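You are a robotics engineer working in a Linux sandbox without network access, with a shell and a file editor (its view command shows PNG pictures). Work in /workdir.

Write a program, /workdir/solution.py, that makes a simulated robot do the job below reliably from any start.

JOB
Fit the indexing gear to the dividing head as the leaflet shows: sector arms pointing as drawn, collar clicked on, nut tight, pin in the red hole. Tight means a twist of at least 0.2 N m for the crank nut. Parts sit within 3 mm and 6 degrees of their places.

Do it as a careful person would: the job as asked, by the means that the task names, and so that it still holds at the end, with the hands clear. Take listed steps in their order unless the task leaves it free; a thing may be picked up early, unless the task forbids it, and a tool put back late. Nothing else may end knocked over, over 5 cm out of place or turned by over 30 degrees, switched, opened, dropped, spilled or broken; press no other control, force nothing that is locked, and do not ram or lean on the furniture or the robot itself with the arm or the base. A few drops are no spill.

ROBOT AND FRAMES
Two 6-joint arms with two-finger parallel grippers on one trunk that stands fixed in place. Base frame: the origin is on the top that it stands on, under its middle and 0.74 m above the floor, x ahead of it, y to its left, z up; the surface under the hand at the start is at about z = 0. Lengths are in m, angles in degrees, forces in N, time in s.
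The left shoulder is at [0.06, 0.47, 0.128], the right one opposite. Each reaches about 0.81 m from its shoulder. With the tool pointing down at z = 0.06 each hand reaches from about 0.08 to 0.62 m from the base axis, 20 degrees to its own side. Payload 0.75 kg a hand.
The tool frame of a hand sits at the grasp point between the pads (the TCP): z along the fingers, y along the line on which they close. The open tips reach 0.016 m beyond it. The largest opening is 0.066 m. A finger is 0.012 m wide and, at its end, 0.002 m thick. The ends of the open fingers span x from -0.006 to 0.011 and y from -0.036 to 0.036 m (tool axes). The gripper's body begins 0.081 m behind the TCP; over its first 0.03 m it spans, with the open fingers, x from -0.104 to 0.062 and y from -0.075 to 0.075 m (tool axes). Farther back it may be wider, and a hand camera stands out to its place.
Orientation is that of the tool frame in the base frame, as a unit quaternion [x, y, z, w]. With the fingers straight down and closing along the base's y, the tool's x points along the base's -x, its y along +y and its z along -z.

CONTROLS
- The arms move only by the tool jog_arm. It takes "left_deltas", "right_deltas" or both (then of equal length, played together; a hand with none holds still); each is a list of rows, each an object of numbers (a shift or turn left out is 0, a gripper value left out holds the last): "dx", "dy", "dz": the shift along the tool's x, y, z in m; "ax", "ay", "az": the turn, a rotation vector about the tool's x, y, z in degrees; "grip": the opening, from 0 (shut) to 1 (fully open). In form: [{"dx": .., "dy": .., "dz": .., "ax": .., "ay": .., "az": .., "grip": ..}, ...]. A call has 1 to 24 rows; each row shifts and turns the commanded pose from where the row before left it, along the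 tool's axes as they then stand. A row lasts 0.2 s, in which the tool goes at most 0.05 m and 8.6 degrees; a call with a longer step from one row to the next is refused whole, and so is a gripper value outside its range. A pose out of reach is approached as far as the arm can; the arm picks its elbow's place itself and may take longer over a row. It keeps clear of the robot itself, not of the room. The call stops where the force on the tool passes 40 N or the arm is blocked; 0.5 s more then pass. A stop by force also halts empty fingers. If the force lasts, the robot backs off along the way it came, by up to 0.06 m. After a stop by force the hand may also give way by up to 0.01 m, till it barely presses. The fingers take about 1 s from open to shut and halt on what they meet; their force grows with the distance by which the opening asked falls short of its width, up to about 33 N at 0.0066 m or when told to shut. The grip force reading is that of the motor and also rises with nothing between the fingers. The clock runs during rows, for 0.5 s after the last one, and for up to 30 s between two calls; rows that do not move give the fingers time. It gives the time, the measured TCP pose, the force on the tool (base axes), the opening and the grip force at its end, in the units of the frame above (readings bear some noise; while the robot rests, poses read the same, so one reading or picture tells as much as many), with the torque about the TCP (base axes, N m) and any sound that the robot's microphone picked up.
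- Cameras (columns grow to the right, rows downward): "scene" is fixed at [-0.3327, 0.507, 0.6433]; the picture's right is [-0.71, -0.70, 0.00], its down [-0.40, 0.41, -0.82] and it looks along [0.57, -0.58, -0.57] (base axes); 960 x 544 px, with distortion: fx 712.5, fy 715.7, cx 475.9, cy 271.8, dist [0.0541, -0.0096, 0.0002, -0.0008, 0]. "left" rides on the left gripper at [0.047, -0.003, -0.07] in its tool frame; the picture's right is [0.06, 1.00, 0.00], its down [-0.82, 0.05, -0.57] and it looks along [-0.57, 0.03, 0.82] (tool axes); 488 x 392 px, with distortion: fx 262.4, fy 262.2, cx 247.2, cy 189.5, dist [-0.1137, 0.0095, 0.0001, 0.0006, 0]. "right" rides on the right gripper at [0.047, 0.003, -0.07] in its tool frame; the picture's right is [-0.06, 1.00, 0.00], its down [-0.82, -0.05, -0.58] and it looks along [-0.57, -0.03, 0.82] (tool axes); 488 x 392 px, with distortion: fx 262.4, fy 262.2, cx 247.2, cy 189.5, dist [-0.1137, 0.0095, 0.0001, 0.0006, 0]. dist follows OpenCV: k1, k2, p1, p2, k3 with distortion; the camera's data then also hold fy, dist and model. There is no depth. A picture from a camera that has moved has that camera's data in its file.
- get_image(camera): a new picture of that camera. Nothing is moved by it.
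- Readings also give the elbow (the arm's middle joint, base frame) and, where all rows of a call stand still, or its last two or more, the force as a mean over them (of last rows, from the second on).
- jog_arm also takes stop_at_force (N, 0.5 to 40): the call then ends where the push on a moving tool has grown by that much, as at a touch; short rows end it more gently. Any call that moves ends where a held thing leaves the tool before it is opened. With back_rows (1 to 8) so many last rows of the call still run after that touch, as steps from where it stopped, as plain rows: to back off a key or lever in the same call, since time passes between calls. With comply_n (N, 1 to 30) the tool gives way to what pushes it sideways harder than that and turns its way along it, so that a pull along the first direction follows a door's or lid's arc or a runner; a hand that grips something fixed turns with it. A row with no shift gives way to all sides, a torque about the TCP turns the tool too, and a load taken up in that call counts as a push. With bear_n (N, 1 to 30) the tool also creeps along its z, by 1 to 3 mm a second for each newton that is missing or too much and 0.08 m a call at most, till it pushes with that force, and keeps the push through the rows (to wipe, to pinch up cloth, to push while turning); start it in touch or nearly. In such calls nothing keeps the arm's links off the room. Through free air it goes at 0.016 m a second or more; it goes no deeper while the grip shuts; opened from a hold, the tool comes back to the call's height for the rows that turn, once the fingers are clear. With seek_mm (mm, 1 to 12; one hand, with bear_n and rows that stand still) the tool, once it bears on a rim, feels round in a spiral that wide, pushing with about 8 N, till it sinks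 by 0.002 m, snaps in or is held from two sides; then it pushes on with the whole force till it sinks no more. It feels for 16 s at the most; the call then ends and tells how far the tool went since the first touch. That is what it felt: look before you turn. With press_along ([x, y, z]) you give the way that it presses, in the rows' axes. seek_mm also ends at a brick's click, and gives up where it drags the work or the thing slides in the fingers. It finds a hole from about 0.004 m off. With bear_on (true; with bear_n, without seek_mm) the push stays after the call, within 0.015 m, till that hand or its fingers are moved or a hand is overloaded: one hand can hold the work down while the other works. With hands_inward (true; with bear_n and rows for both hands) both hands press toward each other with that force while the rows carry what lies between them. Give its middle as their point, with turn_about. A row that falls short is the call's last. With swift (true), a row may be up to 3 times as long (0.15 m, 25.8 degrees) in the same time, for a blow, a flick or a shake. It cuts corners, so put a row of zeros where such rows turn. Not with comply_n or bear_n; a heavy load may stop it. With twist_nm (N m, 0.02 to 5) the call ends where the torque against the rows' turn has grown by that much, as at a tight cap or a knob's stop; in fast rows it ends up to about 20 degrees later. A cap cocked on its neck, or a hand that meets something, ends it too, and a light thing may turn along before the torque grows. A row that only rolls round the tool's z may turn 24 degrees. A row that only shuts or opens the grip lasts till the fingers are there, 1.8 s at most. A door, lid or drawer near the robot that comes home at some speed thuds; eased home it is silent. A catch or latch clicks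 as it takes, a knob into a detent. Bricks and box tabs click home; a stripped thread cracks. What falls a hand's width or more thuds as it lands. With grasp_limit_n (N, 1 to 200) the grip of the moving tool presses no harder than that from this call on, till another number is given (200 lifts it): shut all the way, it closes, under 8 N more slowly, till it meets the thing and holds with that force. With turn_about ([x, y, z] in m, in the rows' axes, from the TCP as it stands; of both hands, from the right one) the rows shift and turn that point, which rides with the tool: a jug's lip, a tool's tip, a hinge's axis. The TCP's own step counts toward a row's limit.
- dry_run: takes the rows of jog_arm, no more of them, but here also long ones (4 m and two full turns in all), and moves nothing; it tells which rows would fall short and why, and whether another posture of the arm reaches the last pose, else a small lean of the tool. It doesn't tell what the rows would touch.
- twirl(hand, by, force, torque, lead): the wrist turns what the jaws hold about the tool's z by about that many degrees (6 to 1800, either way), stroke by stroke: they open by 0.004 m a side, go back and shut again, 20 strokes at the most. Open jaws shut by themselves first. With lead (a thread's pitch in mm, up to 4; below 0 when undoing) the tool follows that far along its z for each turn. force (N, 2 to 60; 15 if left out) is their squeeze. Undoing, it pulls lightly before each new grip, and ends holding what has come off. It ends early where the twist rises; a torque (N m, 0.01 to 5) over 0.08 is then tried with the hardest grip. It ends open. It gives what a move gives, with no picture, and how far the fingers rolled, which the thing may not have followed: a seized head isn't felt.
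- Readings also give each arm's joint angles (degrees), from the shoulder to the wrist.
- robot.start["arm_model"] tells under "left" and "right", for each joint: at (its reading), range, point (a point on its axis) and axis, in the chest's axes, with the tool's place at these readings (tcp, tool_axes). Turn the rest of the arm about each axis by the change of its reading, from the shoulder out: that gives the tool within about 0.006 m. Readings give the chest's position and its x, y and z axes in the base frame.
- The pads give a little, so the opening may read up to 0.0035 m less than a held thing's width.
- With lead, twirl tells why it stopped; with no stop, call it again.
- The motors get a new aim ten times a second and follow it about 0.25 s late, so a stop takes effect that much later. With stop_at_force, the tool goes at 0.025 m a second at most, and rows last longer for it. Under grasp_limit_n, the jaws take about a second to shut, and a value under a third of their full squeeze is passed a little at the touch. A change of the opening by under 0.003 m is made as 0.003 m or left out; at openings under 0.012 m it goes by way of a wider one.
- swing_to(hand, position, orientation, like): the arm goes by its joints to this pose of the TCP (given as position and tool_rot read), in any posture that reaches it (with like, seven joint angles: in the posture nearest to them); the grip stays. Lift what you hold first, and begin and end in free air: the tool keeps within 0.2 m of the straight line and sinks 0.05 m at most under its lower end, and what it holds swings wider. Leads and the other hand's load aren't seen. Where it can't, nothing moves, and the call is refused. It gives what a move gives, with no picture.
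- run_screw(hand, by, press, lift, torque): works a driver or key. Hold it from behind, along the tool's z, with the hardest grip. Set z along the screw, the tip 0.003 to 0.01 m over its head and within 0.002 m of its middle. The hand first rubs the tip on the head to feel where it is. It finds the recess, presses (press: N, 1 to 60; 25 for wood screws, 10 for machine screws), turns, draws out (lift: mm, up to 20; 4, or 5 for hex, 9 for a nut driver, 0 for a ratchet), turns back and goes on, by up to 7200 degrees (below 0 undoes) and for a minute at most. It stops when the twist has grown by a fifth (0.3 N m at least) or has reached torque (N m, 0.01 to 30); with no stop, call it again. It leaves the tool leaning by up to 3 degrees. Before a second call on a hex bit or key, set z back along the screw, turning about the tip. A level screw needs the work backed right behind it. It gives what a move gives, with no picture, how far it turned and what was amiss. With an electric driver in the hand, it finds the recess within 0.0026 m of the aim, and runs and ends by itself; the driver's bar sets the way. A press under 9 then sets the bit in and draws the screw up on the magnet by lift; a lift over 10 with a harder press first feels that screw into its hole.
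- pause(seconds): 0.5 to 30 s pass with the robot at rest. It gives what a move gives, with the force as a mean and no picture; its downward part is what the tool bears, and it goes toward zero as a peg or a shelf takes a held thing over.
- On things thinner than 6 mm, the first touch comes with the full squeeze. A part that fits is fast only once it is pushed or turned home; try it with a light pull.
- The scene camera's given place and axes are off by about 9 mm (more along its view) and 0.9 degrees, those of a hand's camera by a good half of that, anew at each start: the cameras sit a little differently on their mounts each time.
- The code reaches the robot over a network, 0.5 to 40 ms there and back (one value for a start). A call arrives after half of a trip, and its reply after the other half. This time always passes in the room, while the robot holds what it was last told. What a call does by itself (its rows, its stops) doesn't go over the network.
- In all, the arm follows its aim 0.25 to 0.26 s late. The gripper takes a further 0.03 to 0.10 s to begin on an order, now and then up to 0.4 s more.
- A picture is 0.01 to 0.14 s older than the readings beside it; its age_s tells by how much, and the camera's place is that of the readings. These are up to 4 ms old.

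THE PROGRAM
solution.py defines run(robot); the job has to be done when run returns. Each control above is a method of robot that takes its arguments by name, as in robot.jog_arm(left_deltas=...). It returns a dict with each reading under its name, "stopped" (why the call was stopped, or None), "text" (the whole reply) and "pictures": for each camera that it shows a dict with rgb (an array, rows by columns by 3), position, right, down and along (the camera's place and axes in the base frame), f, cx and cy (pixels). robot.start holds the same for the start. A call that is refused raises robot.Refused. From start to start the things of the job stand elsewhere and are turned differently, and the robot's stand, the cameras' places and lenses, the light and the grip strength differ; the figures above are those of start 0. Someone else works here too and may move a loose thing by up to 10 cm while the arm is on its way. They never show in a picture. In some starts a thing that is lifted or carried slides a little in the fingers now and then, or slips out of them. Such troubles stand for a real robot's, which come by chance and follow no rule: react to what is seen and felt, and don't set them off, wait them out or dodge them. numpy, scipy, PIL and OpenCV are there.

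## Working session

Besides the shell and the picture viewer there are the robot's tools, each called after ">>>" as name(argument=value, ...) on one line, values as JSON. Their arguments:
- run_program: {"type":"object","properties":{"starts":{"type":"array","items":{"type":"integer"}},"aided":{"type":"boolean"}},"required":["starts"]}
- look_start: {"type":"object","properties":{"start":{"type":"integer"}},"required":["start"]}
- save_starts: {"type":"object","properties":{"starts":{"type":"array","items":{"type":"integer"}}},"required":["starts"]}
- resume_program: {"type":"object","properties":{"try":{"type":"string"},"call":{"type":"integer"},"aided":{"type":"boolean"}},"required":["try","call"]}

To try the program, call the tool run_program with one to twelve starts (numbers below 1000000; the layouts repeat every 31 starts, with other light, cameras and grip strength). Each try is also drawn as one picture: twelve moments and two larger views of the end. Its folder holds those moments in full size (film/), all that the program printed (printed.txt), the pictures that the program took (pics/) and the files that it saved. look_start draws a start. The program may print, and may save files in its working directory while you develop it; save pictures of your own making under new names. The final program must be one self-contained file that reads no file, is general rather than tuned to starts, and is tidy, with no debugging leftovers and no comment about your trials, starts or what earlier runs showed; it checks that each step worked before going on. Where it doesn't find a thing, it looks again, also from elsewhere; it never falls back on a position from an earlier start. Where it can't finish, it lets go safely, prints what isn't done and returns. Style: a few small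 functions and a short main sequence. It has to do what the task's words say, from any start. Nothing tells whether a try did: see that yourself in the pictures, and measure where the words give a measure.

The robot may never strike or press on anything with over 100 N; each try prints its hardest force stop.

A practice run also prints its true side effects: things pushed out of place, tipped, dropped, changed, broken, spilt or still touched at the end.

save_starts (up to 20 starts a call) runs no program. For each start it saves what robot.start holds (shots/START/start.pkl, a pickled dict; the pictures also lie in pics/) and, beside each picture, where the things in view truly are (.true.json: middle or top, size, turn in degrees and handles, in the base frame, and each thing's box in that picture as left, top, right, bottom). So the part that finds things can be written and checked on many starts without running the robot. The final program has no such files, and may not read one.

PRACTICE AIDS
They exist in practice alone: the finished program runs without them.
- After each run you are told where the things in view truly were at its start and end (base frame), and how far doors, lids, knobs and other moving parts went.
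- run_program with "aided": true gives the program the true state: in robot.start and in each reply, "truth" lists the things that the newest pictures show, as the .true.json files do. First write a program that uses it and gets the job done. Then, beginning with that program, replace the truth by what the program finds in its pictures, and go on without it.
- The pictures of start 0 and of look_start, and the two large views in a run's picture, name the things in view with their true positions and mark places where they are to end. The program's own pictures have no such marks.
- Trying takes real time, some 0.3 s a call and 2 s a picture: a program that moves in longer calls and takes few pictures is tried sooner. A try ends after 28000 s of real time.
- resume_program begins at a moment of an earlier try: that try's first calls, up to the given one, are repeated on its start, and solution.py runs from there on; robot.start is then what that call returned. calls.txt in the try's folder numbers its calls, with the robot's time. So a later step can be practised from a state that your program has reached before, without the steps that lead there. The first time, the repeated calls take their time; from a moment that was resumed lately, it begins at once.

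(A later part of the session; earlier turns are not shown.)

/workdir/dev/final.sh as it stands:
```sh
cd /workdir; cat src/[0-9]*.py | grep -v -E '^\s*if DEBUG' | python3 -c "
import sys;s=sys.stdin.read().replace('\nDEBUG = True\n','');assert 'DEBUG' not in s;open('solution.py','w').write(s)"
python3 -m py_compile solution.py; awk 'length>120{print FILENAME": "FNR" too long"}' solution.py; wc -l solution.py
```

>>> run_program(starts=[134,135,136,137,138,139,140,141], aided=true)

```text
start 134: the program ran to its end; ended at 2356 s after 1358 calls; force stops 0; side effects: none; picture: runs/059_start134/film.png
truly, at the start (base frame, m): index plate middle [0.206, 0.253, 0.027], turned -62.0 degrees; gold sector arm middle [0.273, -0.217, 0.022], turned -70.0 degrees; black sector arm middle [0.301, -0.292, 0.022], turned -70.0 degrees; index crank middle [0.125, -0.148, 0.004], turned -99.0 degrees; index pin middle [0.18, -0.235, 0.008], turned 5.0 degrees; spring collar middle [0.291, 0.143, 0.004], turned 20.0 degrees; crank nut middle [0.276, -0.009, 0.007], turned 51.0 degrees; arm rest middle [0.285, -0.251, 0.008], turned -70.0 degrees; leaflet middle [0.503, -0.093, 0.133], turned -92.0 degrees; disc rest middle [0.206, 0.253, 0.012], turned -97.0 degrees; pin block middle [0.11, -0.3, 0.015], turned -90.0 degrees
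truly, at the end (base frame, m): index plate middle [0.19, 0.01, 0.059], turned -89.0 degrees; gold sector arm middle [0.181, 0.0, 0.067], turned -133.0 degrees; black sector arm middle [0.18, 0.019, 0.071], turned 136.0 degrees; index crank middle [0.19, -0.008, 0.082], turned -90.0 degrees; index pin middle [0.19, -0.03, 0.083], turned 75.0 degrees; spring collar middle [0.19, 0.01, 0.074], turned 78.0 degrees; crank nut middle [0.19, 0.01, 0.093], turned 166.0 degrees; arm rest middle [0.287, -0.245, 0.008], turned -69.0 degrees; disc rest middle [0.203, 0.254, 0.012], turned -99.0 degrees; pin block middle [0.11, -0.3, 0.015], turned -90.0 degrees; leaflet middle [0.503, -0.093, 0.133], turned -92.0 degrees
                                                                                                                                                                                                                                                                                                                                                                                                                                                                                                                                                                                                                                                                                                                                                                                                                                                                                                                                                                                                                                                                                                                                                                                                                                                                                                                                                                                                                                                                                                                                                                                                                                                                                                                                             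                                                                                                                                                                                                                                                                                                                                                                                                                                                                                                                                                                                                                                                                                                                                                                                                                                                   
OK

start 135: the program ran to its end; ended at 759 s after 425 calls; force stops 0; side effects: none; picture: runs/059_start135/film.png
truly, at the start (base frame, m): index plate middle [0.155, 0.264, 0.027], turned -25.0 degrees; gold sector arm middle [0.202, -0.126, 0.022], turned -77.0 degrees; black sector arm middle [0.22, -0.204, 0.022], turned -77.0 degrees; index crank middle [0.05, -0.178, 0.004], turned 102.0 degrees; index pin middle [0.149, -0.074, 0.008], turned -66.0 degrees; spring collar middle [0.085, 0.071, 0.004], turned -82.0 degrees; crank nut middle [0.213, 0.135, 0.007], turned 7.0 degrees; leaflet middle [0.487, 0.027, 0.133], turned -87.0 degrees; arm rest middle [0.211, -0.162, 0.008], turned -77.0 degrees; disc rest middle [0.155, 0.264, 0.012], turned -60.0 degrees; pin block middle [0.11, -0.3, 0.015], turned -90.0 degrees
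truly, at the end (base frame, m): index plate middle [0.248, 0.083, 0.028], turned -58.0 degrees; gold sector arm middle [0.202, -0.126, 0.022], turned -77.0 degrees; black sector arm middle [0.22, -0.204, 0.022], turned -77.0 degrees; index crank middle [0.05, -0.178, 0.004], turned 102.0 degrees; index pin middle [0.149, -0.074, 0.008], turned -66.0 degrees; spring collar middle [0.085, 0.071, 0.004], turned -82.0 degrees; crank nut middle [0.213, 0.135, 0.007], turned 7.0 degrees; arm rest middle [0.211, -0.162, 0.008], turned -77.0 degrees; pin block middle [0.11, -0.3, 0.015], turned -90.0 degrees; disc rest middle [0.155, 0.264, 0.012], turned -60.0 degrees; leaflet middle [0.487, 0.027, 0.133], turned -87.0 degrees
                                                                                                                                                                                                                                                                                                                                                                                                                                                                                                                                                                                                                                                                                                                                                                                                                                                                                                                                                                                                                                                                                                                                                                                                                                                                                                                                                                                                                                                                                                                                                                                                                                                                                                                                   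                                                                                                                                                                                                                                                                                                                                                                                                                                                                                                                                                                                                                                                                                                                                                                                                                 
Trouble('the index plate could not be put on')

start 136: the program ran to its end; ended at 1400 s after 861 calls; force stops 1, the hardest at 40 N; side effects: dv crank is still touched; picture: runs/059_start136/film.png
truly, at the start (base frame, m): index plate middle [0.29, 0.143, 0.027], turned -56.0 degrees; gold sector arm middle [0.322, -0.224, 0.022], turned -94.0 degrees; black sector arm middle [0.316, -0.304, 0.022], turned -94.0 degrees; index crank middle [0.104, -0.194, 0.004], turned 132.0 degrees; index pin middle [0.208, -0.331, 0.008], turned 16.0 degrees; spring collar middle [0.006, 0.121, 0.004], turned 134.0 degrees; crank nut middle [0.161, 0.342, 0.007], turned -172.0 degrees; leaflet middle [0.501, 0.012, 0.133], turned -87.0 degrees; disc rest middle [0.29, 0.143, 0.012], turned -91.0 degrees; arm rest middle [0.319, -0.261, 0.008], turned -94.0 degrees; pin block middle [0.11, -0.3, 0.015], turned -90.0 degrees
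truly, at the end (base frame, m): index plate middle [0.19, 0.01, 0.059], turned -89.0 degrees; gold sector arm middle [0.185, -0.003, 0.067], turned -111.0 degrees; black sector arm middle [0.182, 0.0, 0.071], turned -128.0 degrees; index crank middle [0.08, -0.1, 0.046], turned 87.0 degrees; index pin middle [0.208, -0.331, 0.008], turned 16.0 degrees; spring collar middle [0.19, 0.01, 0.074], turned 178.0 degrees; crank nut middle [0.161, 0.342, 0.007], turned -172.0 degrees; pin block middle [0.11, -0.3, 0.015], turned -90.0 degrees; arm rest middle [0.321, -0.259, 0.008], turned -94.0 degrees; disc rest middle [0.29, 0.143, 0.012], turned -92.0 degrees; leaflet middle [0.501, 0.012, 0.133], turned -87.0 degrees
                                                                                                                                                                                                                                                                                                                                                                                                                                                                                                                                                                                                                                                                                                                                                                                                                                                                                                                                                                                                                                                                                                                                                                                                                                                                                                                                                                                                                                                                                                                                                                                                                                                                                                                                         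                                                                                                                                                                                                                                                                                                                                                                                                                                                                                                                                                                                                                                                                                                                                                                                                           
Trouble('the index crank could not be put on')

start 137: the program ran to its end; ended at 3046 s after 1679 calls; force stops 0; side effects: none; picture: runs/059_start137/film.png
truly, at the start (base frame, m): index plate middle [0.293, 0.197, 0.027], turned -50.0 degrees; gold sector arm middle [0.345, -0.172, 0.022], turned -88.0 degrees; black sector arm middle [0.348, -0.252, 0.022], turned -88.0 degrees; index crank middle [0.29, 0.095, 0.004], turned 160.0 degrees; index pin middle [0.037, -0.121, 0.008], turned 107.0 degrees; spring collar middle [0.098, -0.054, 0.004], turned -89.0 degrees; crank nut middle [0.179, 0.164, 0.007], turned -133.0 degrees; arm rest middle [0.346, -0.209, 0.008], turned -88.0 degrees; leaflet middle [0.491, -0.027, 0.133], turned -89.0 degrees; disc rest middle [0.293, 0.197, 0.012], turned -85.0 degrees; pin block middle [0.11, -0.3, 0.015], turned -90.0 degrees
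truly, at the end (base frame, m): index plate middle [0.19, 0.01, 0.059], turned -90.0 degrees; gold sector arm middle [0.181, 0.0, 0.067], turned -134.0 degrees; black sector arm middle [0.181, 0.019, 0.071], turned 134.0 degrees; index crank middle [0.19, -0.008, 0.082], turned -90.0 degrees; index pin middle [0.19, -0.03, 0.083], turned -136.0 degrees; spring collar middle [0.19, 0.01, 0.074], turned 31.0 degrees; crank nut middle [0.19, 0.01, 0.093], turned 107.0 degrees; arm rest middle [0.349, -0.205, 0.008], turned -87.0 degrees; disc rest middle [0.293, 0.197, 0.012], turned -85.0 degrees; pin block middle [0.11, -0.3, 0.015], turned -90.0 degrees; leaflet middle [0.491, -0.027, 0.133], turned -89.0 degrees
                                                                                                                                                                                                                                                                                                                                                                                                                                                                                                                                                                                                                                                                                                                                                                                                                                                                                                                                                                                                                                                                                                                                                                                                                                                                                                                                                                                                                                                                                                                                                                                                                                                                                                                                          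                                                                                                                                                                                                                                                                                                                                                                                                                                                                                                                                                                                                                                                                                                                                                                                                                                                      
OK

start 138: the program ran to its end; ended at 805 s after 414 calls; force stops 0; side effects: none; picture: runs/059_start138/film.png
truly, at the start (base frame, m): index plate middle [0.315, 0.153, 0.027], turned -81.0 degrees; gold sector arm middle [0.266, -0.223, 0.022], turned -70.0 degrees; black sector arm middle [0.293, -0.298, 0.022], turned -70.0 degrees; index crank middle [0.017, -0.306, 0.004], turned -97.0 degrees; index pin middle [0.035, -0.096, 0.008], turned -4.0 degrees; spring collar middle [0.304, 0.02, 0.004], turned 16.0 degrees; crank nut middle [0.183, 0.119, 0.007], turned 95.0 degrees; leaflet middle [0.515, 0.118, 0.133], turned -90.0 degrees; disc rest middle [0.315, 0.153, 0.012], turned -116.0 degrees; arm rest middle [0.278, -0.257, 0.008], turned -70.0 degrees; pin block middle [0.11, -0.3, 0.015], turned -90.0 degrees
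truly, at the end (base frame, m): index plate middle [0.19, 0.01, 0.059], turned -89.0 degrees; gold sector arm middle [0.245, -0.054, 0.004], turned -119.0 degrees; black sector arm middle [0.293, -0.298, 0.022], turned -70.0 degrees; index crank middle [0.017, -0.306, 0.004], turned -97.0 degrees; index pin middle [0.035, -0.096, 0.008], turned -4.0 degrees; spring collar middle [0.303, 0.019, 0.004], turned 16.0 degrees; crank nut middle [0.183, 0.119, 0.007], turned 95.0 degrees; arm rest middle [0.278, -0.257, 0.008], turned -70.0 degrees; pin block middle [0.11, -0.3, 0.015], turned -90.0 degrees; disc rest middle [0.315, 0.153, 0.012], turned -115.0 degrees; leaflet middle [0.515, 0.118, 0.133], turned -90.0 degrees
                                                                                                                                                                                                                                                                                                                                                                                                                                                                                                                                                                                                                                                                                                                                                                                                                                                                                                                                                                                                                                                                                                                                                                                                                                                                                                                                                                                                                                                                                                                                                                                                                                                                                                                                  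                                                                                                                                                                                                                                                                                                                                                                                                                                                                                                                                                                                                                                                                                                                                                                                                              
Trouble('the gold sector arm could not be put on')

start 139: the program ran to its end; ended at 1428 s after 773 calls; force stops 0; side effects: none; picture: runs/059_start139/film.png
truly, at the start (base frame, m): index plate middle [0.313, 0.132, 0.027], turned -68.0 degrees; gold sector arm middle [0.187, -0.139, 0.022], turned -126.0 degrees; black sector arm middle [0.14, -0.204, 0.022], turned -126.0 degrees; index crank middle [0.37, -0.043, 0.004], turned -23.0 degrees; index pin middle [0.322, -0.163, 0.008], turned 147.0 degrees; spring collar middle [0.12, 0.141, 0.004], turned 61.0 degrees; crank nut middle [-0.001, 0.249, 0.007], turned -93.0 degrees; disc rest middle [0.313, 0.132, 0.012], turned -103.0 degrees; leaflet middle [0.524, 0.049, 0.133], turned -88.0 degrees; arm rest middle [0.165, -0.168, 0.008], turned -126.0 degrees; pin block middle [0.11, -0.3, 0.015], turned -90.0 degrees
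truly, at the end (base frame, m): index plate middle [0.19, 0.01, 0.059], turned -91.0 degrees; gold sector arm middle [0.181, 0.0, 0.067], turned -134.0 degrees; black sector arm middle [0.181, 0.02, 0.071], turned 134.0 degrees; index crank middle [0.373, -0.044, 0.004], turned -22.0 degrees; index pin middle [0.322, -0.163, 0.008], turned 147.0 degrees; spring collar middle [0.19, 0.01, 0.074], turned 12.0 degrees; crank nut middle [-0.001, 0.249, 0.007], turned -93.0 degrees; arm rest middle [0.168, -0.165, 0.008], turned -127.0 degrees; disc rest middle [0.313, 0.132, 0.012], turned -103.0 degrees; leaflet middle [0.524, 0.049, 0.133], turned -88.0 degrees; pin block middle [0.11, -0.3, 0.015], turned -90.0 degrees
                                                                                                                                                                                                                                                                                                                                                                                                                                                                                                                                                                                                                                                                                                                                                                                                                                                                                                                                                                                                                                                                                                                                                                                                                                                                                                                                                                                                                                                                                                                                                                                                                                                                                                                                     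                                                                                                                                                                                                                                                                                                                                                                                                                                                                                                                                                                                                                                                                                                                                                                                                             
Trouble('the spring collar could not be put on')

start 140: the program ran to its end; ended at 1319 s after 724 calls; force stops 0; side effects: none; picture: runs/059_start140/film.png
truly, at the start (base frame, m): index plate middle [0.128, 0.213, 0.027], turned -19.0 degrees; gold sector arm middle [0.255, -0.243, 0.022], turned -88.0 degrees; black sector arm middle [0.257, -0.323, 0.022], turned -88.0 degrees; index crank middle [0.362, -0.155, 0.004], turned -179.0 degrees; index pin middle [0.206, -0.121, 0.008], turned -52.0 degrees; spring collar middle [0.291, -0.014, 0.004], turned -124.0 degrees; crank nut middle [0.306, 0.092, 0.007], turned -14.0 degrees; leaflet middle [0.459, 0.099, 0.133], turned -93.0 degrees; arm rest middle [0.256, -0.279, 0.008], turned -88.0 degrees; pin block middle [0.11, -0.3, 0.015], turned -90.0 degrees; disc rest middle [0.128, 0.213, 0.012], turned -54.0 degrees
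truly, at the end (base frame, m): index plate middle [0.19, 0.01, 0.059], turned -90.0 degrees; gold sector arm middle [0.18, 0.0, 0.067], turned -135.0 degrees; black sector arm middle [0.181, 0.02, 0.071], turned 135.0 degrees; index crank middle [0.245, -0.193, 0.007], turned 13.0 degrees; index pin middle [0.139, -0.101, 0.008], turned 159.0 degrees; spring collar middle [0.19, 0.01, 0.074], turned 148.0 degrees; crank nut middle [0.306, 0.092, 0.007], turned -14.0 degrees; disc rest middle [0.128, 0.213, 0.012], turned -54.0 degrees; arm rest middle [0.257, -0.278, 0.008], turned -88.0 degrees; pin block middle [0.11, -0.3, 0.015], turned -90.0 degrees; leaflet middle [0.459, 0.099, 0.133], turned -93.0 degrees
                                                                                                                                                                                                                                                                                                                                                                                                                                                                                                                                                                                                                                                                                                                                                                                                                                                                                                                                                                                                                                                                                                                                                                                                                                                                                                                                                                                                                                                                                                                                                                                                                                                                                                                                         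                                                                                                                                                                                                                                                                                                                                                                                                                                                                                                                                                                                                                                                                                                                                                                                                                    
IndexError('list index out of range')

start 141: the program ran to its end; ended at 1302 s after 661 calls; force stops 0; side effects: none; picture: runs/059_start141/film.png
truly, at the start (base frame, m): index plate middle [0.207, 0.205, 0.027], turned -34.0 degrees; gold sector arm middle [0.238, -0.224, 0.022], turned -103.0 degrees; black sector arm middle [0.22, -0.302, 0.022], turned -103.0 degrees; index crank middle [0.063, -0.168, 0.004], turned -81.0 degrees; index pin middle [0.073, -0.178, 0.017], turned 85.0 degrees; spring collar middle [0.285, 0.088, 0.004], turned -94.0 degrees; crank nut middle [0.027, 0.241, 0.007], turned -146.0 degrees; arm rest middle [0.229, -0.259, 0.008], turned -103.0 degrees; leaflet middle [0.503, -0.005, 0.133], turned -83.0 degrees; disc rest middle [0.207, 0.205, 0.012], turned -69.0 degrees; pin block middle [0.11, -0.3, 0.015], turned -90.0 degrees
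truly, at the end (base frame, m): index plate middle [0.19, 0.01, 0.059], turned -91.0 degrees; gold sector arm middle [0.181, 0.0, 0.067], turned -135.0 degrees; black sector arm middle [0.244, 0.065, 0.006], turned 129.0 degrees; index crank middle [0.063, -0.168, 0.004], turned -81.0 degrees; index pin middle [0.073, -0.178, 0.017], turned 85.0 degrees; spring collar middle [0.285, 0.088, 0.004], turned -94.0 degrees; crank nut middle [0.027, 0.241, 0.007], turned -146.0 degrees; disc rest middle [0.207, 0.205, 0.012], turned -69.0 degrees; arm rest middle [0.23, -0.258, 0.008], turned -104.0 degrees; leaflet middle [0.503, -0.005, 0.133], turned -83.0 degrees; pin block middle [0.11, -0.3, 0.015], turned -90.0 degrees
                                                                                                                                                                                                                                                                                                                                                                                                                                                                                                                                                                                                                                                                                                                                                                                                                                                                                                                                                                                                                                                                                                                                                                                                                                                                                                                                                                                                                                                                                                                                                                                                                                                                                                                                   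                                                                                                                                                                                                                                                                                                                                                                                                                                                                                                                                                                                                                                                                                                                                                                                                            
Trouble('the black sector arm could not be put on')
```

```bash
cd /workdir && sh dev/final.sh && wc -l solution.py && ls runs | tail -20
```

```text
1453 solution.py
1453 solution.py
057_start108
058_start124
058_start125
058_start126
058_start127
058_start128
058_start129
058_start130
058_start131
058_start132
058_start133
059_start134
059_start135
059_start136
059_start137
059_start138
059_start139
059_start140
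059_start141
tmp
```

```bash
cd /workdir && cat src/90_main.py src/70_take.py
```

```text
# ---------------------------------------------------------------- the job

# Work on a part may turn these others, which are therefore looked at once more after it.
DISTURBS = {BLACK: [GOLD, BLACK], COLLAR: [GOLD, BLACK], NUT: [GOLD, BLACK, CRANK], PIN: [GOLD, BLACK]}


def withdraw(bench, arm):
    """Frees a hand and takes it away from the work."""
    try:
        put_away(bench, arm)
        bench.park(arm)
    except (Trouble, arm.robot.Refused) as trouble:
        print(trouble)


def run(robot):
    bench = Bench(robot)
    try:
        bench.get_bearings()
        for part in PARTS:
            fit_part(bench, part)
            check_again(bench, DISTURBS.get(part, []))
        print("The indexing gear is fitted.")
    except (Trouble, robot.Refused) as trouble:
        print(f"Not done, as {trouble}. Not fitted:", ", ".join(p.name for p in PARTS if p not in bench.fitted))
    for arm in bench.arms:
        withdraw(bench, arm)
# ---------------------------------------------------------------- taking a part

TURNS = range(0, 360, 15)
SEATS = {PLATE: pose(z=56.5), GOLD: pose(z=61.5, rz=-45), BLACK: pose(z=65, rz=-135), COLLAR: pose(z=70),
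         CRANK: pose(z=78), NUT: pose(z=86), PIN: pose(40, 0, 98)}
# The heights over its seat at which a part may catch on an edge of the spindle, the crank or the plate.
RIMS = {PLATE: [38.5], GOLD: [33.5, 7], BLACK: [30, 3.5], COLLAR: [25, 7.5], CRANK: [17, 7.5], NUT: [9],
        PIN: [29, 21, 4.5]}
WIDTHS = {PLATE: 36, GOLD: 38, BLACK: 38, COLLAR: 34, CRANK: 25.5, NUT: 25.5, PIN: 15}
RESTS = {PLATE: [Prism(43, -24, -6)], **dict.fromkeys((GOLD, BLACK), [Prism(box(-22, 44, -14, 14, 1), -16, -6)])}
# The plate is wider than the jaws open: one finger goes into its bore and one onto its rim.
# The black arm is taken askew, so that no finger comes down on the gold arm's pointer.
# The lying pin is taken aslant from behind, so that the hand can stand it upright and still see its tip.
GRASPS = {PLATE: [pose(rz=a) @ down(0, y, -3.7) for a in TURNS for y in (-28.6, 28.6)],
          GOLD: [down(0, 0, -0.5, a) for a in (0, 180, 45, 135, 225, 315)],
          BLACK: [down(0, 0, -0.5, a) for a in (45, 135, 225, 315)],
          COLLAR: [down(0, 0, 2.5, a) for a in TURNS],
          CRANK: [down(2, 0, 2, a) for a in (0, 180)],
          NUT: [down(0, 0, 4, a) for a in TURNS],
          PIN: [pose(ry=-90) @ down(0, 0, 0, 180, -28) @ pose(z=4.5)]}
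# A part that cannot be taken like that is first pinched at one of these places and laid down elsewhere.
PINCHES = {PLATE: [pose(z=6) @ grasp for grasp in GRASPS[PLATE]],
           **dict.fromkeys((GOLD, BLACK), [down(0, 0, 2, a) for a in TURNS if abs(a % 180 - 90) > 30]),
           COLLAR: [down(0, 0, 4, a) for a in TURNS],
           CRANK: [down(x, 0, 4, a) for x in (2, 17) for a in (0, 180)],
           NUT: [down(0, 0, 8.5, a) for a in TURNS],
           PIN: [pose(ry=-90) @ down(0, y, 0, a) for a in (0, 180, -15, 15, 165, 195) for y in (0, -3, 3)]}
LEANS = [pose(rx=aside) @ pose(ry=tilt) for aside in (0, -9, 9) for tilt in range(-50, 51, 10)]


def opening(part):
    return WIDTHS[part] + 12


def overturned(part, T):
    return T @ pose(z=part.face, rx=180)


def is_at_rest(part, T):
    return any(length(T[2, :3] - rest[2, :3]) < 0.09 and abs(T[2, 3] - rest[2, 3]) < 4 for rest in part.rests)


def makeshifts(part, place, floor):
    """Grasps from above for a part that lies anyhow, with the fingertips kept over a floor."""
    corners = list(product((-5, 5), (-WIDTHS[part] / 2 - 3, WIDTHS[part] / 2 + 3), [0]))
    for pinch, leaning in product(PINCHES[part], LEANS):
        T = place @ pinch
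        T = T @ pose(ry=np.degrees(np.arctan2(-T[2, 0], -T[2, 2]))) @ leaning
        T = T @ pose(4 * T[2, 0], 0, 5)
        too_low = floor - carry(T, corners)[:, 2].min()
        if too_low < 4:
            yield inverse(place) @ nudged(T, z=max(too_low, 0))


def choose_grasp(bench, part):
    """The best arm and grasp for a part, and whether that grasp will do to put it on."""
    def ease(arm, grasp):
        return bench.ease(arm, place @ grasp, opening(part), part)

    def at_seat(arm, grasp):
        return 0 if part.is_round else bench.ease(arm, nudged(bench.head @ SEATS[part] @ grasp, z=45), OPEN)

    def righting(arm, grasp):
        return 0 if part is PLATE else min(lean(part.rests[-1] @ grasp) - 130, 0) * 0.6

    place = bench.places[part]
    proper = [pose(z=max(-0.3 - (place @ grasp)[2, 3], 0)) @ grasp for grasp in GRASPS[part]]
    choices = [(proper, at_seat, 7)] if is_at_rest(part, place) else []
    # Fingers that reached under a collar on the spindle would lift the black arm off with it.
    floor = SEATS[part][2, 3] + 2 if part is COLLAR and is_on_spindle(bench, part, place) else 0
    for grasps, use, needed in choices + [(list(makeshifts(part, place, floor)), righting, -6)]:
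        ranked = sorted(product(bench.arms, grasps), key=lambda choice: -ease(*choice) - use(*choice))
        for arm, grasp in ranked[:1]:
            if bench.room(arm, place @ grasp, opening(part), part) > needed and ease(arm, grasp) > -500:
                return arm, grasp, use is at_seat
    bench.busy.traces[part], bench.failed = bench.places.pop(part), []
    raise Trouble(f"no hand has room to take the {part.name}")


def close_in(bench, arm, part, grasp):
    """Brings the open fingers round a part under the camera's eye."""
    bench.reach(arm, nudged(bench.places[part] @ grasp, z=HOVER))
    arm.grip(opening(part))
    spread = (3, 3, 0.2, 0.5, 0.5, 3) + np.array([0, 0, 2, 1, 1, 0]) * ((180 - lean(arm.tips)) / 50) ** 2
    for height in (24, 16, 12):
        view = arm.look()
        T, share = fit([view], part.shape, bench.places[part], spread, screens=bench.things(part))
        if DEBUG: print("  close", note(part.name, view, [(part.shape, T)]), gap(bench.places[part], T), round(share, 2))
        if share < enough(part):
            arm.traces[part] = bench.places.pop(part)
            bench.failed.pop()
            raise Trouble(f"the {part.name} is not where it was")
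        bench.places[part] = T
        arm.descend(T @ grasp, [height])
    arm.descend(T @ grasp, (5, 0))
    arm.settle(T @ grasp, 1.2, 3)


def clasp(arm, part, within=6):
    arm.grip(0)
    if abs(arm.width - WIDTHS[part]) > within:
        raise Trouble(f"the fingers missed the {part.name}")


def take(bench, part):
    """Picks a part up; tells whether it is held so that it can be put on."""
    arm, grasp, is_proper = choose_grasp(bench, part)
    if DEBUG: print("take", part.name, arm.side, is_proper, arm.linkage.readings(bench.places[part] @ grasp), round(180 - lean(bench.places[part] @ grasp)), round(bench.room(arm, bench.places[part] @ grasp, opening(part), part), 1))
    bench.failed.append((arm, bench.places[part] @ grasp))
    close_in(bench, arm, part, grasp)
    place = arm.traces[part] = bench.places.pop(part)
    clasp(arm, part)
    bench.failed.pop()
    bench.fixtures += [(RESTS[part], place)] if part in RESTS and is_at_rest(part, place) else []
    arm.part, arm.held = part, inverse(arm.tips) @ place
    arm.rise(42)
    return is_proper


def weigh_up(arm, view):
    """Measures how the held part sits in the fingers, in which it may have slid."""
    T, share = fit([view], arm.part.shape, arm.tips @ arm.held, (2, 2, 0.3, 0.5, 0.7, 3), (8, 6, 4, 3, 2, 2))
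    if share < enough(arm.part) + 0.1:
        slid = fit([view], arm.part.shape, T, (2, 2, 2, 5, 5, 3), (10, 7, 5, 3, 2, 2))
        if DEBUG: print("  slid", note("slid", view, [(arm.part.shape, slid[0])]), gap(T, slid[0]), round(share, 2), round(slid[1], 2))
        T, share, _ = best([(T, share, 0.15), (*slid, 0)])
    if DEBUG: print("  held", gap(arm.held, inverse(arm.tips) @ T), round(share, 2), round(arm.width, 1))
    if share < enough(arm.part):
        raise Trouble(f"the {arm.part.name} has slipped")
    arm.held = inverse(arm.tips) @ T


def on_bench(part, T):
    """A part's pose, raised or lowered till it just touches the bench."""
    corners = [(x, y, z) for prism in part.shape for x, y in prism.points for z in (prism.foot, prism.top)]
    return nudged(T, z=-carry(T, corners)[:, 2].min())


def spot_for(bench, arm):
    """A pose on the bare bench for the held part, as near upright as the hand can lean."""
    def worth(place):
        swing = abs(arm.linkage.readings(place @ grasp)[0] - arm.q[0]) / 40
        retaking = bench.ease(arm, place @ again, OPEN) if is_at_rest(part, place) else 0
        return bench.ease(arm, place @ grasp, OPEN) + retaking - swing

    part, grasp, again = arm.part, inverse(arm.held), GRASPS[arm.part][0]
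    upright = part.rests[-1] @ grasp
    spots = sorted(bench.spots, key=lambda spot: length(spot - arm.tips[:2, 3]))[:40]
    for tilt in sorted(range(-130, 131, 3), key=abs):
        rest = upright @ (pose(ry=tilt + 1) if abs(upright[2, 1]) < 0.7 else pose(rx=tilt)) @ arm.held
        if lean(rest @ grasp) > 117:
            rest = on_bench(part, rest)
            places = sorted((pose(*spot, rz=a) @ rest for spot in spots for a in TURNS[::2]), key=worth, reverse=True)
            for place in places[:4]:
                if bench.room(arm, place @ grasp, OPEN) > 4 and bench.route(arm, nudged(place @ grasp, z=25)):
                    return place
    raise Trouble(f"there is no room to lay the {part.name} down")


def lay_down(bench, arm):
    part, place = arm.part, spot_for(bench, arm)
    goal = place @ inverse(arm.held)
    goal[2, 3] = max(goal[2, 3], np.abs(goal[2, :2]) @ (5, arm.width / 2))
    if DEBUG: print("  lay down", place[:3, 3], round(lean(place)), round(180 - lean(goal)), arm.linkage.readings(goal))
    bench.reach(arm, nudged(goal, z=25))
    arm.descend(goal, (10, 4, 0.5))
    arm.let_go(14)
    arm.rise(50, backward=True)
    arm.grip(OPEN)
    T = search([arm.look()], part, around(place, 70)) if is_at_rest(part, place) else None
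    if T is not None and is_at_rest(part, T):
        bench.places[part] = T


def hand_over(bench, arm):
    """Passes the plate to the other hand, which takes it by its faces and so can turn it over."""
    def meeting(z, turn):
        slope = pose(220, 0, z, rz=turn * arm.sign) @ pose(ry=45)
        place = slope @ down() @ pose(rz=-heading(inverse(arm.held)) + 180)
        return (arm, place @ inverse(arm.held)), (other, slope @ down(-28, 0, -2.4, 0, -90) @ pose(rz=90))

    other = bench.other(arm)
    (_, offer), (_, pinch) = max((meeting(z, turn) for z in (140, 170, 200) for turn in range(50, 131, 20)),
                                 key=lambda hands: sum(bench.ease(*hand, 36) for hand in hands))
    bench.go(arm, offer)
    arm.settle(offer, 2, 3)
    other.grip(36)
    bench.go(other, pinch @ pose(z=-120))
    for z in (-30, -10, 0):
        other.settle(pinch @ pose(z=z), 2, 2)
    other.grip(0)
    if DEBUG: print("  hand over", round(other.width, 1), [note("hand", a.look(), [(PLATE.shape, arm.tips @ arm.held)], half=190) for a in (arm, other)])
    if other.width < 1.5:
        other.rise(120, backward=True)
        return
    other.part, other.held, bench.busy = PLATE, inverse(pinch) @ offer @ arm.held, other
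    arm.let_go(8)
    arm.rise(100, backward=True)


def is_on_spindle(bench, part, T):
    x, y, z = (inverse(bench.head @ SEATS[part]) @ T)[:3, 3]
    return np.hypot(x, y) < 8 and z < RIMS[part][0]


def put_away(bench, arm):
    """Frees the hand: a part that is on the spindle already stays there, any other is laid down."""
    if arm.part and arm.width > 1.5 and not is_on_spindle(bench, arm.part, arm.tips @ arm.held):
        if arm.part is PLATE and lean(arm.held) < 60:
            hand_over(bench, arm)
        lay_down(bench, bench.busy)
    arm.let_go(10)


def views_round(bench, place, heights):
    """Pictures of a place from up to four sides, by the nearer arm."""
    arm, views = bench.arms[int(place[1, 3] < 0)], []
    for turn in (0, 90, 180, -90):
        spot = bench.easiest(arm, [pose(*place[:2, 3], z, rz=turn + a) @ down(x)
                                   for z in heights for x in (0, 30, -30, 60, -60) for a in (-20, 20)], OPEN)
        if bench.room(arm, spot, OPEN) > 8:
            bench.reach(arm, spot)
            arm.grip(OPEN)
            views.append(arm.look())
    return without_drawings(views, bench.leaflet)


def which_way_up(views, part, place, last):
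    """The pose of a part with much the same outline from both sides, turned over if that is how it lies."""
    if part is NUT and lean(place) < 20:
        level = pose(*place[:2, 3], max(place[2, 3], 0))
        upright, upset = (fit(views, part.shape, T, LEVEL, (4, 3, 2)) for T in (level, overturned(part, level)))
        return best([(*upright, 0), (*upset, 0.1)])[0]
    is_reversed = part is COLLAR and place[:3, 2] @ last[:3, 2] < 0
    if part is PLATE:
        is_reversed = not list(turned_to_mark(views, MARKS[part], place))
    return overturned(part, place) if is_reversed else place


def look_for(bench, part):
    """Finds a part that has fallen or was moved: first near where it last was, then all over the bench."""
    last = bench.busy.traces.get(part, bench.head)
    views = views_round(bench, last, (150, 180))
    place = search(views, part, around(last, 170), has_fallen=True)
    if place is None:
        views = without_drawings(bench.survey(), bench.leaflet)
        place = search(views, part, has_fallen=True)
    if DEBUG: keep_views(bench, part, views, last, place)
    if place is not None:
        views += views_round(bench, place, place[2, 3] + np.array([70, 100, 130]))
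        place = search(views, part, around(place, 70), has_fallen=True)
        if DEBUG: keep_views(bench, part, views, last, place)
    if place is None:
        raise Trouble(f"the {part.name} was not found")
    bench.places[part] = which_way_up(nearest_views(views, place[:3, 3]), part, place, last)
```

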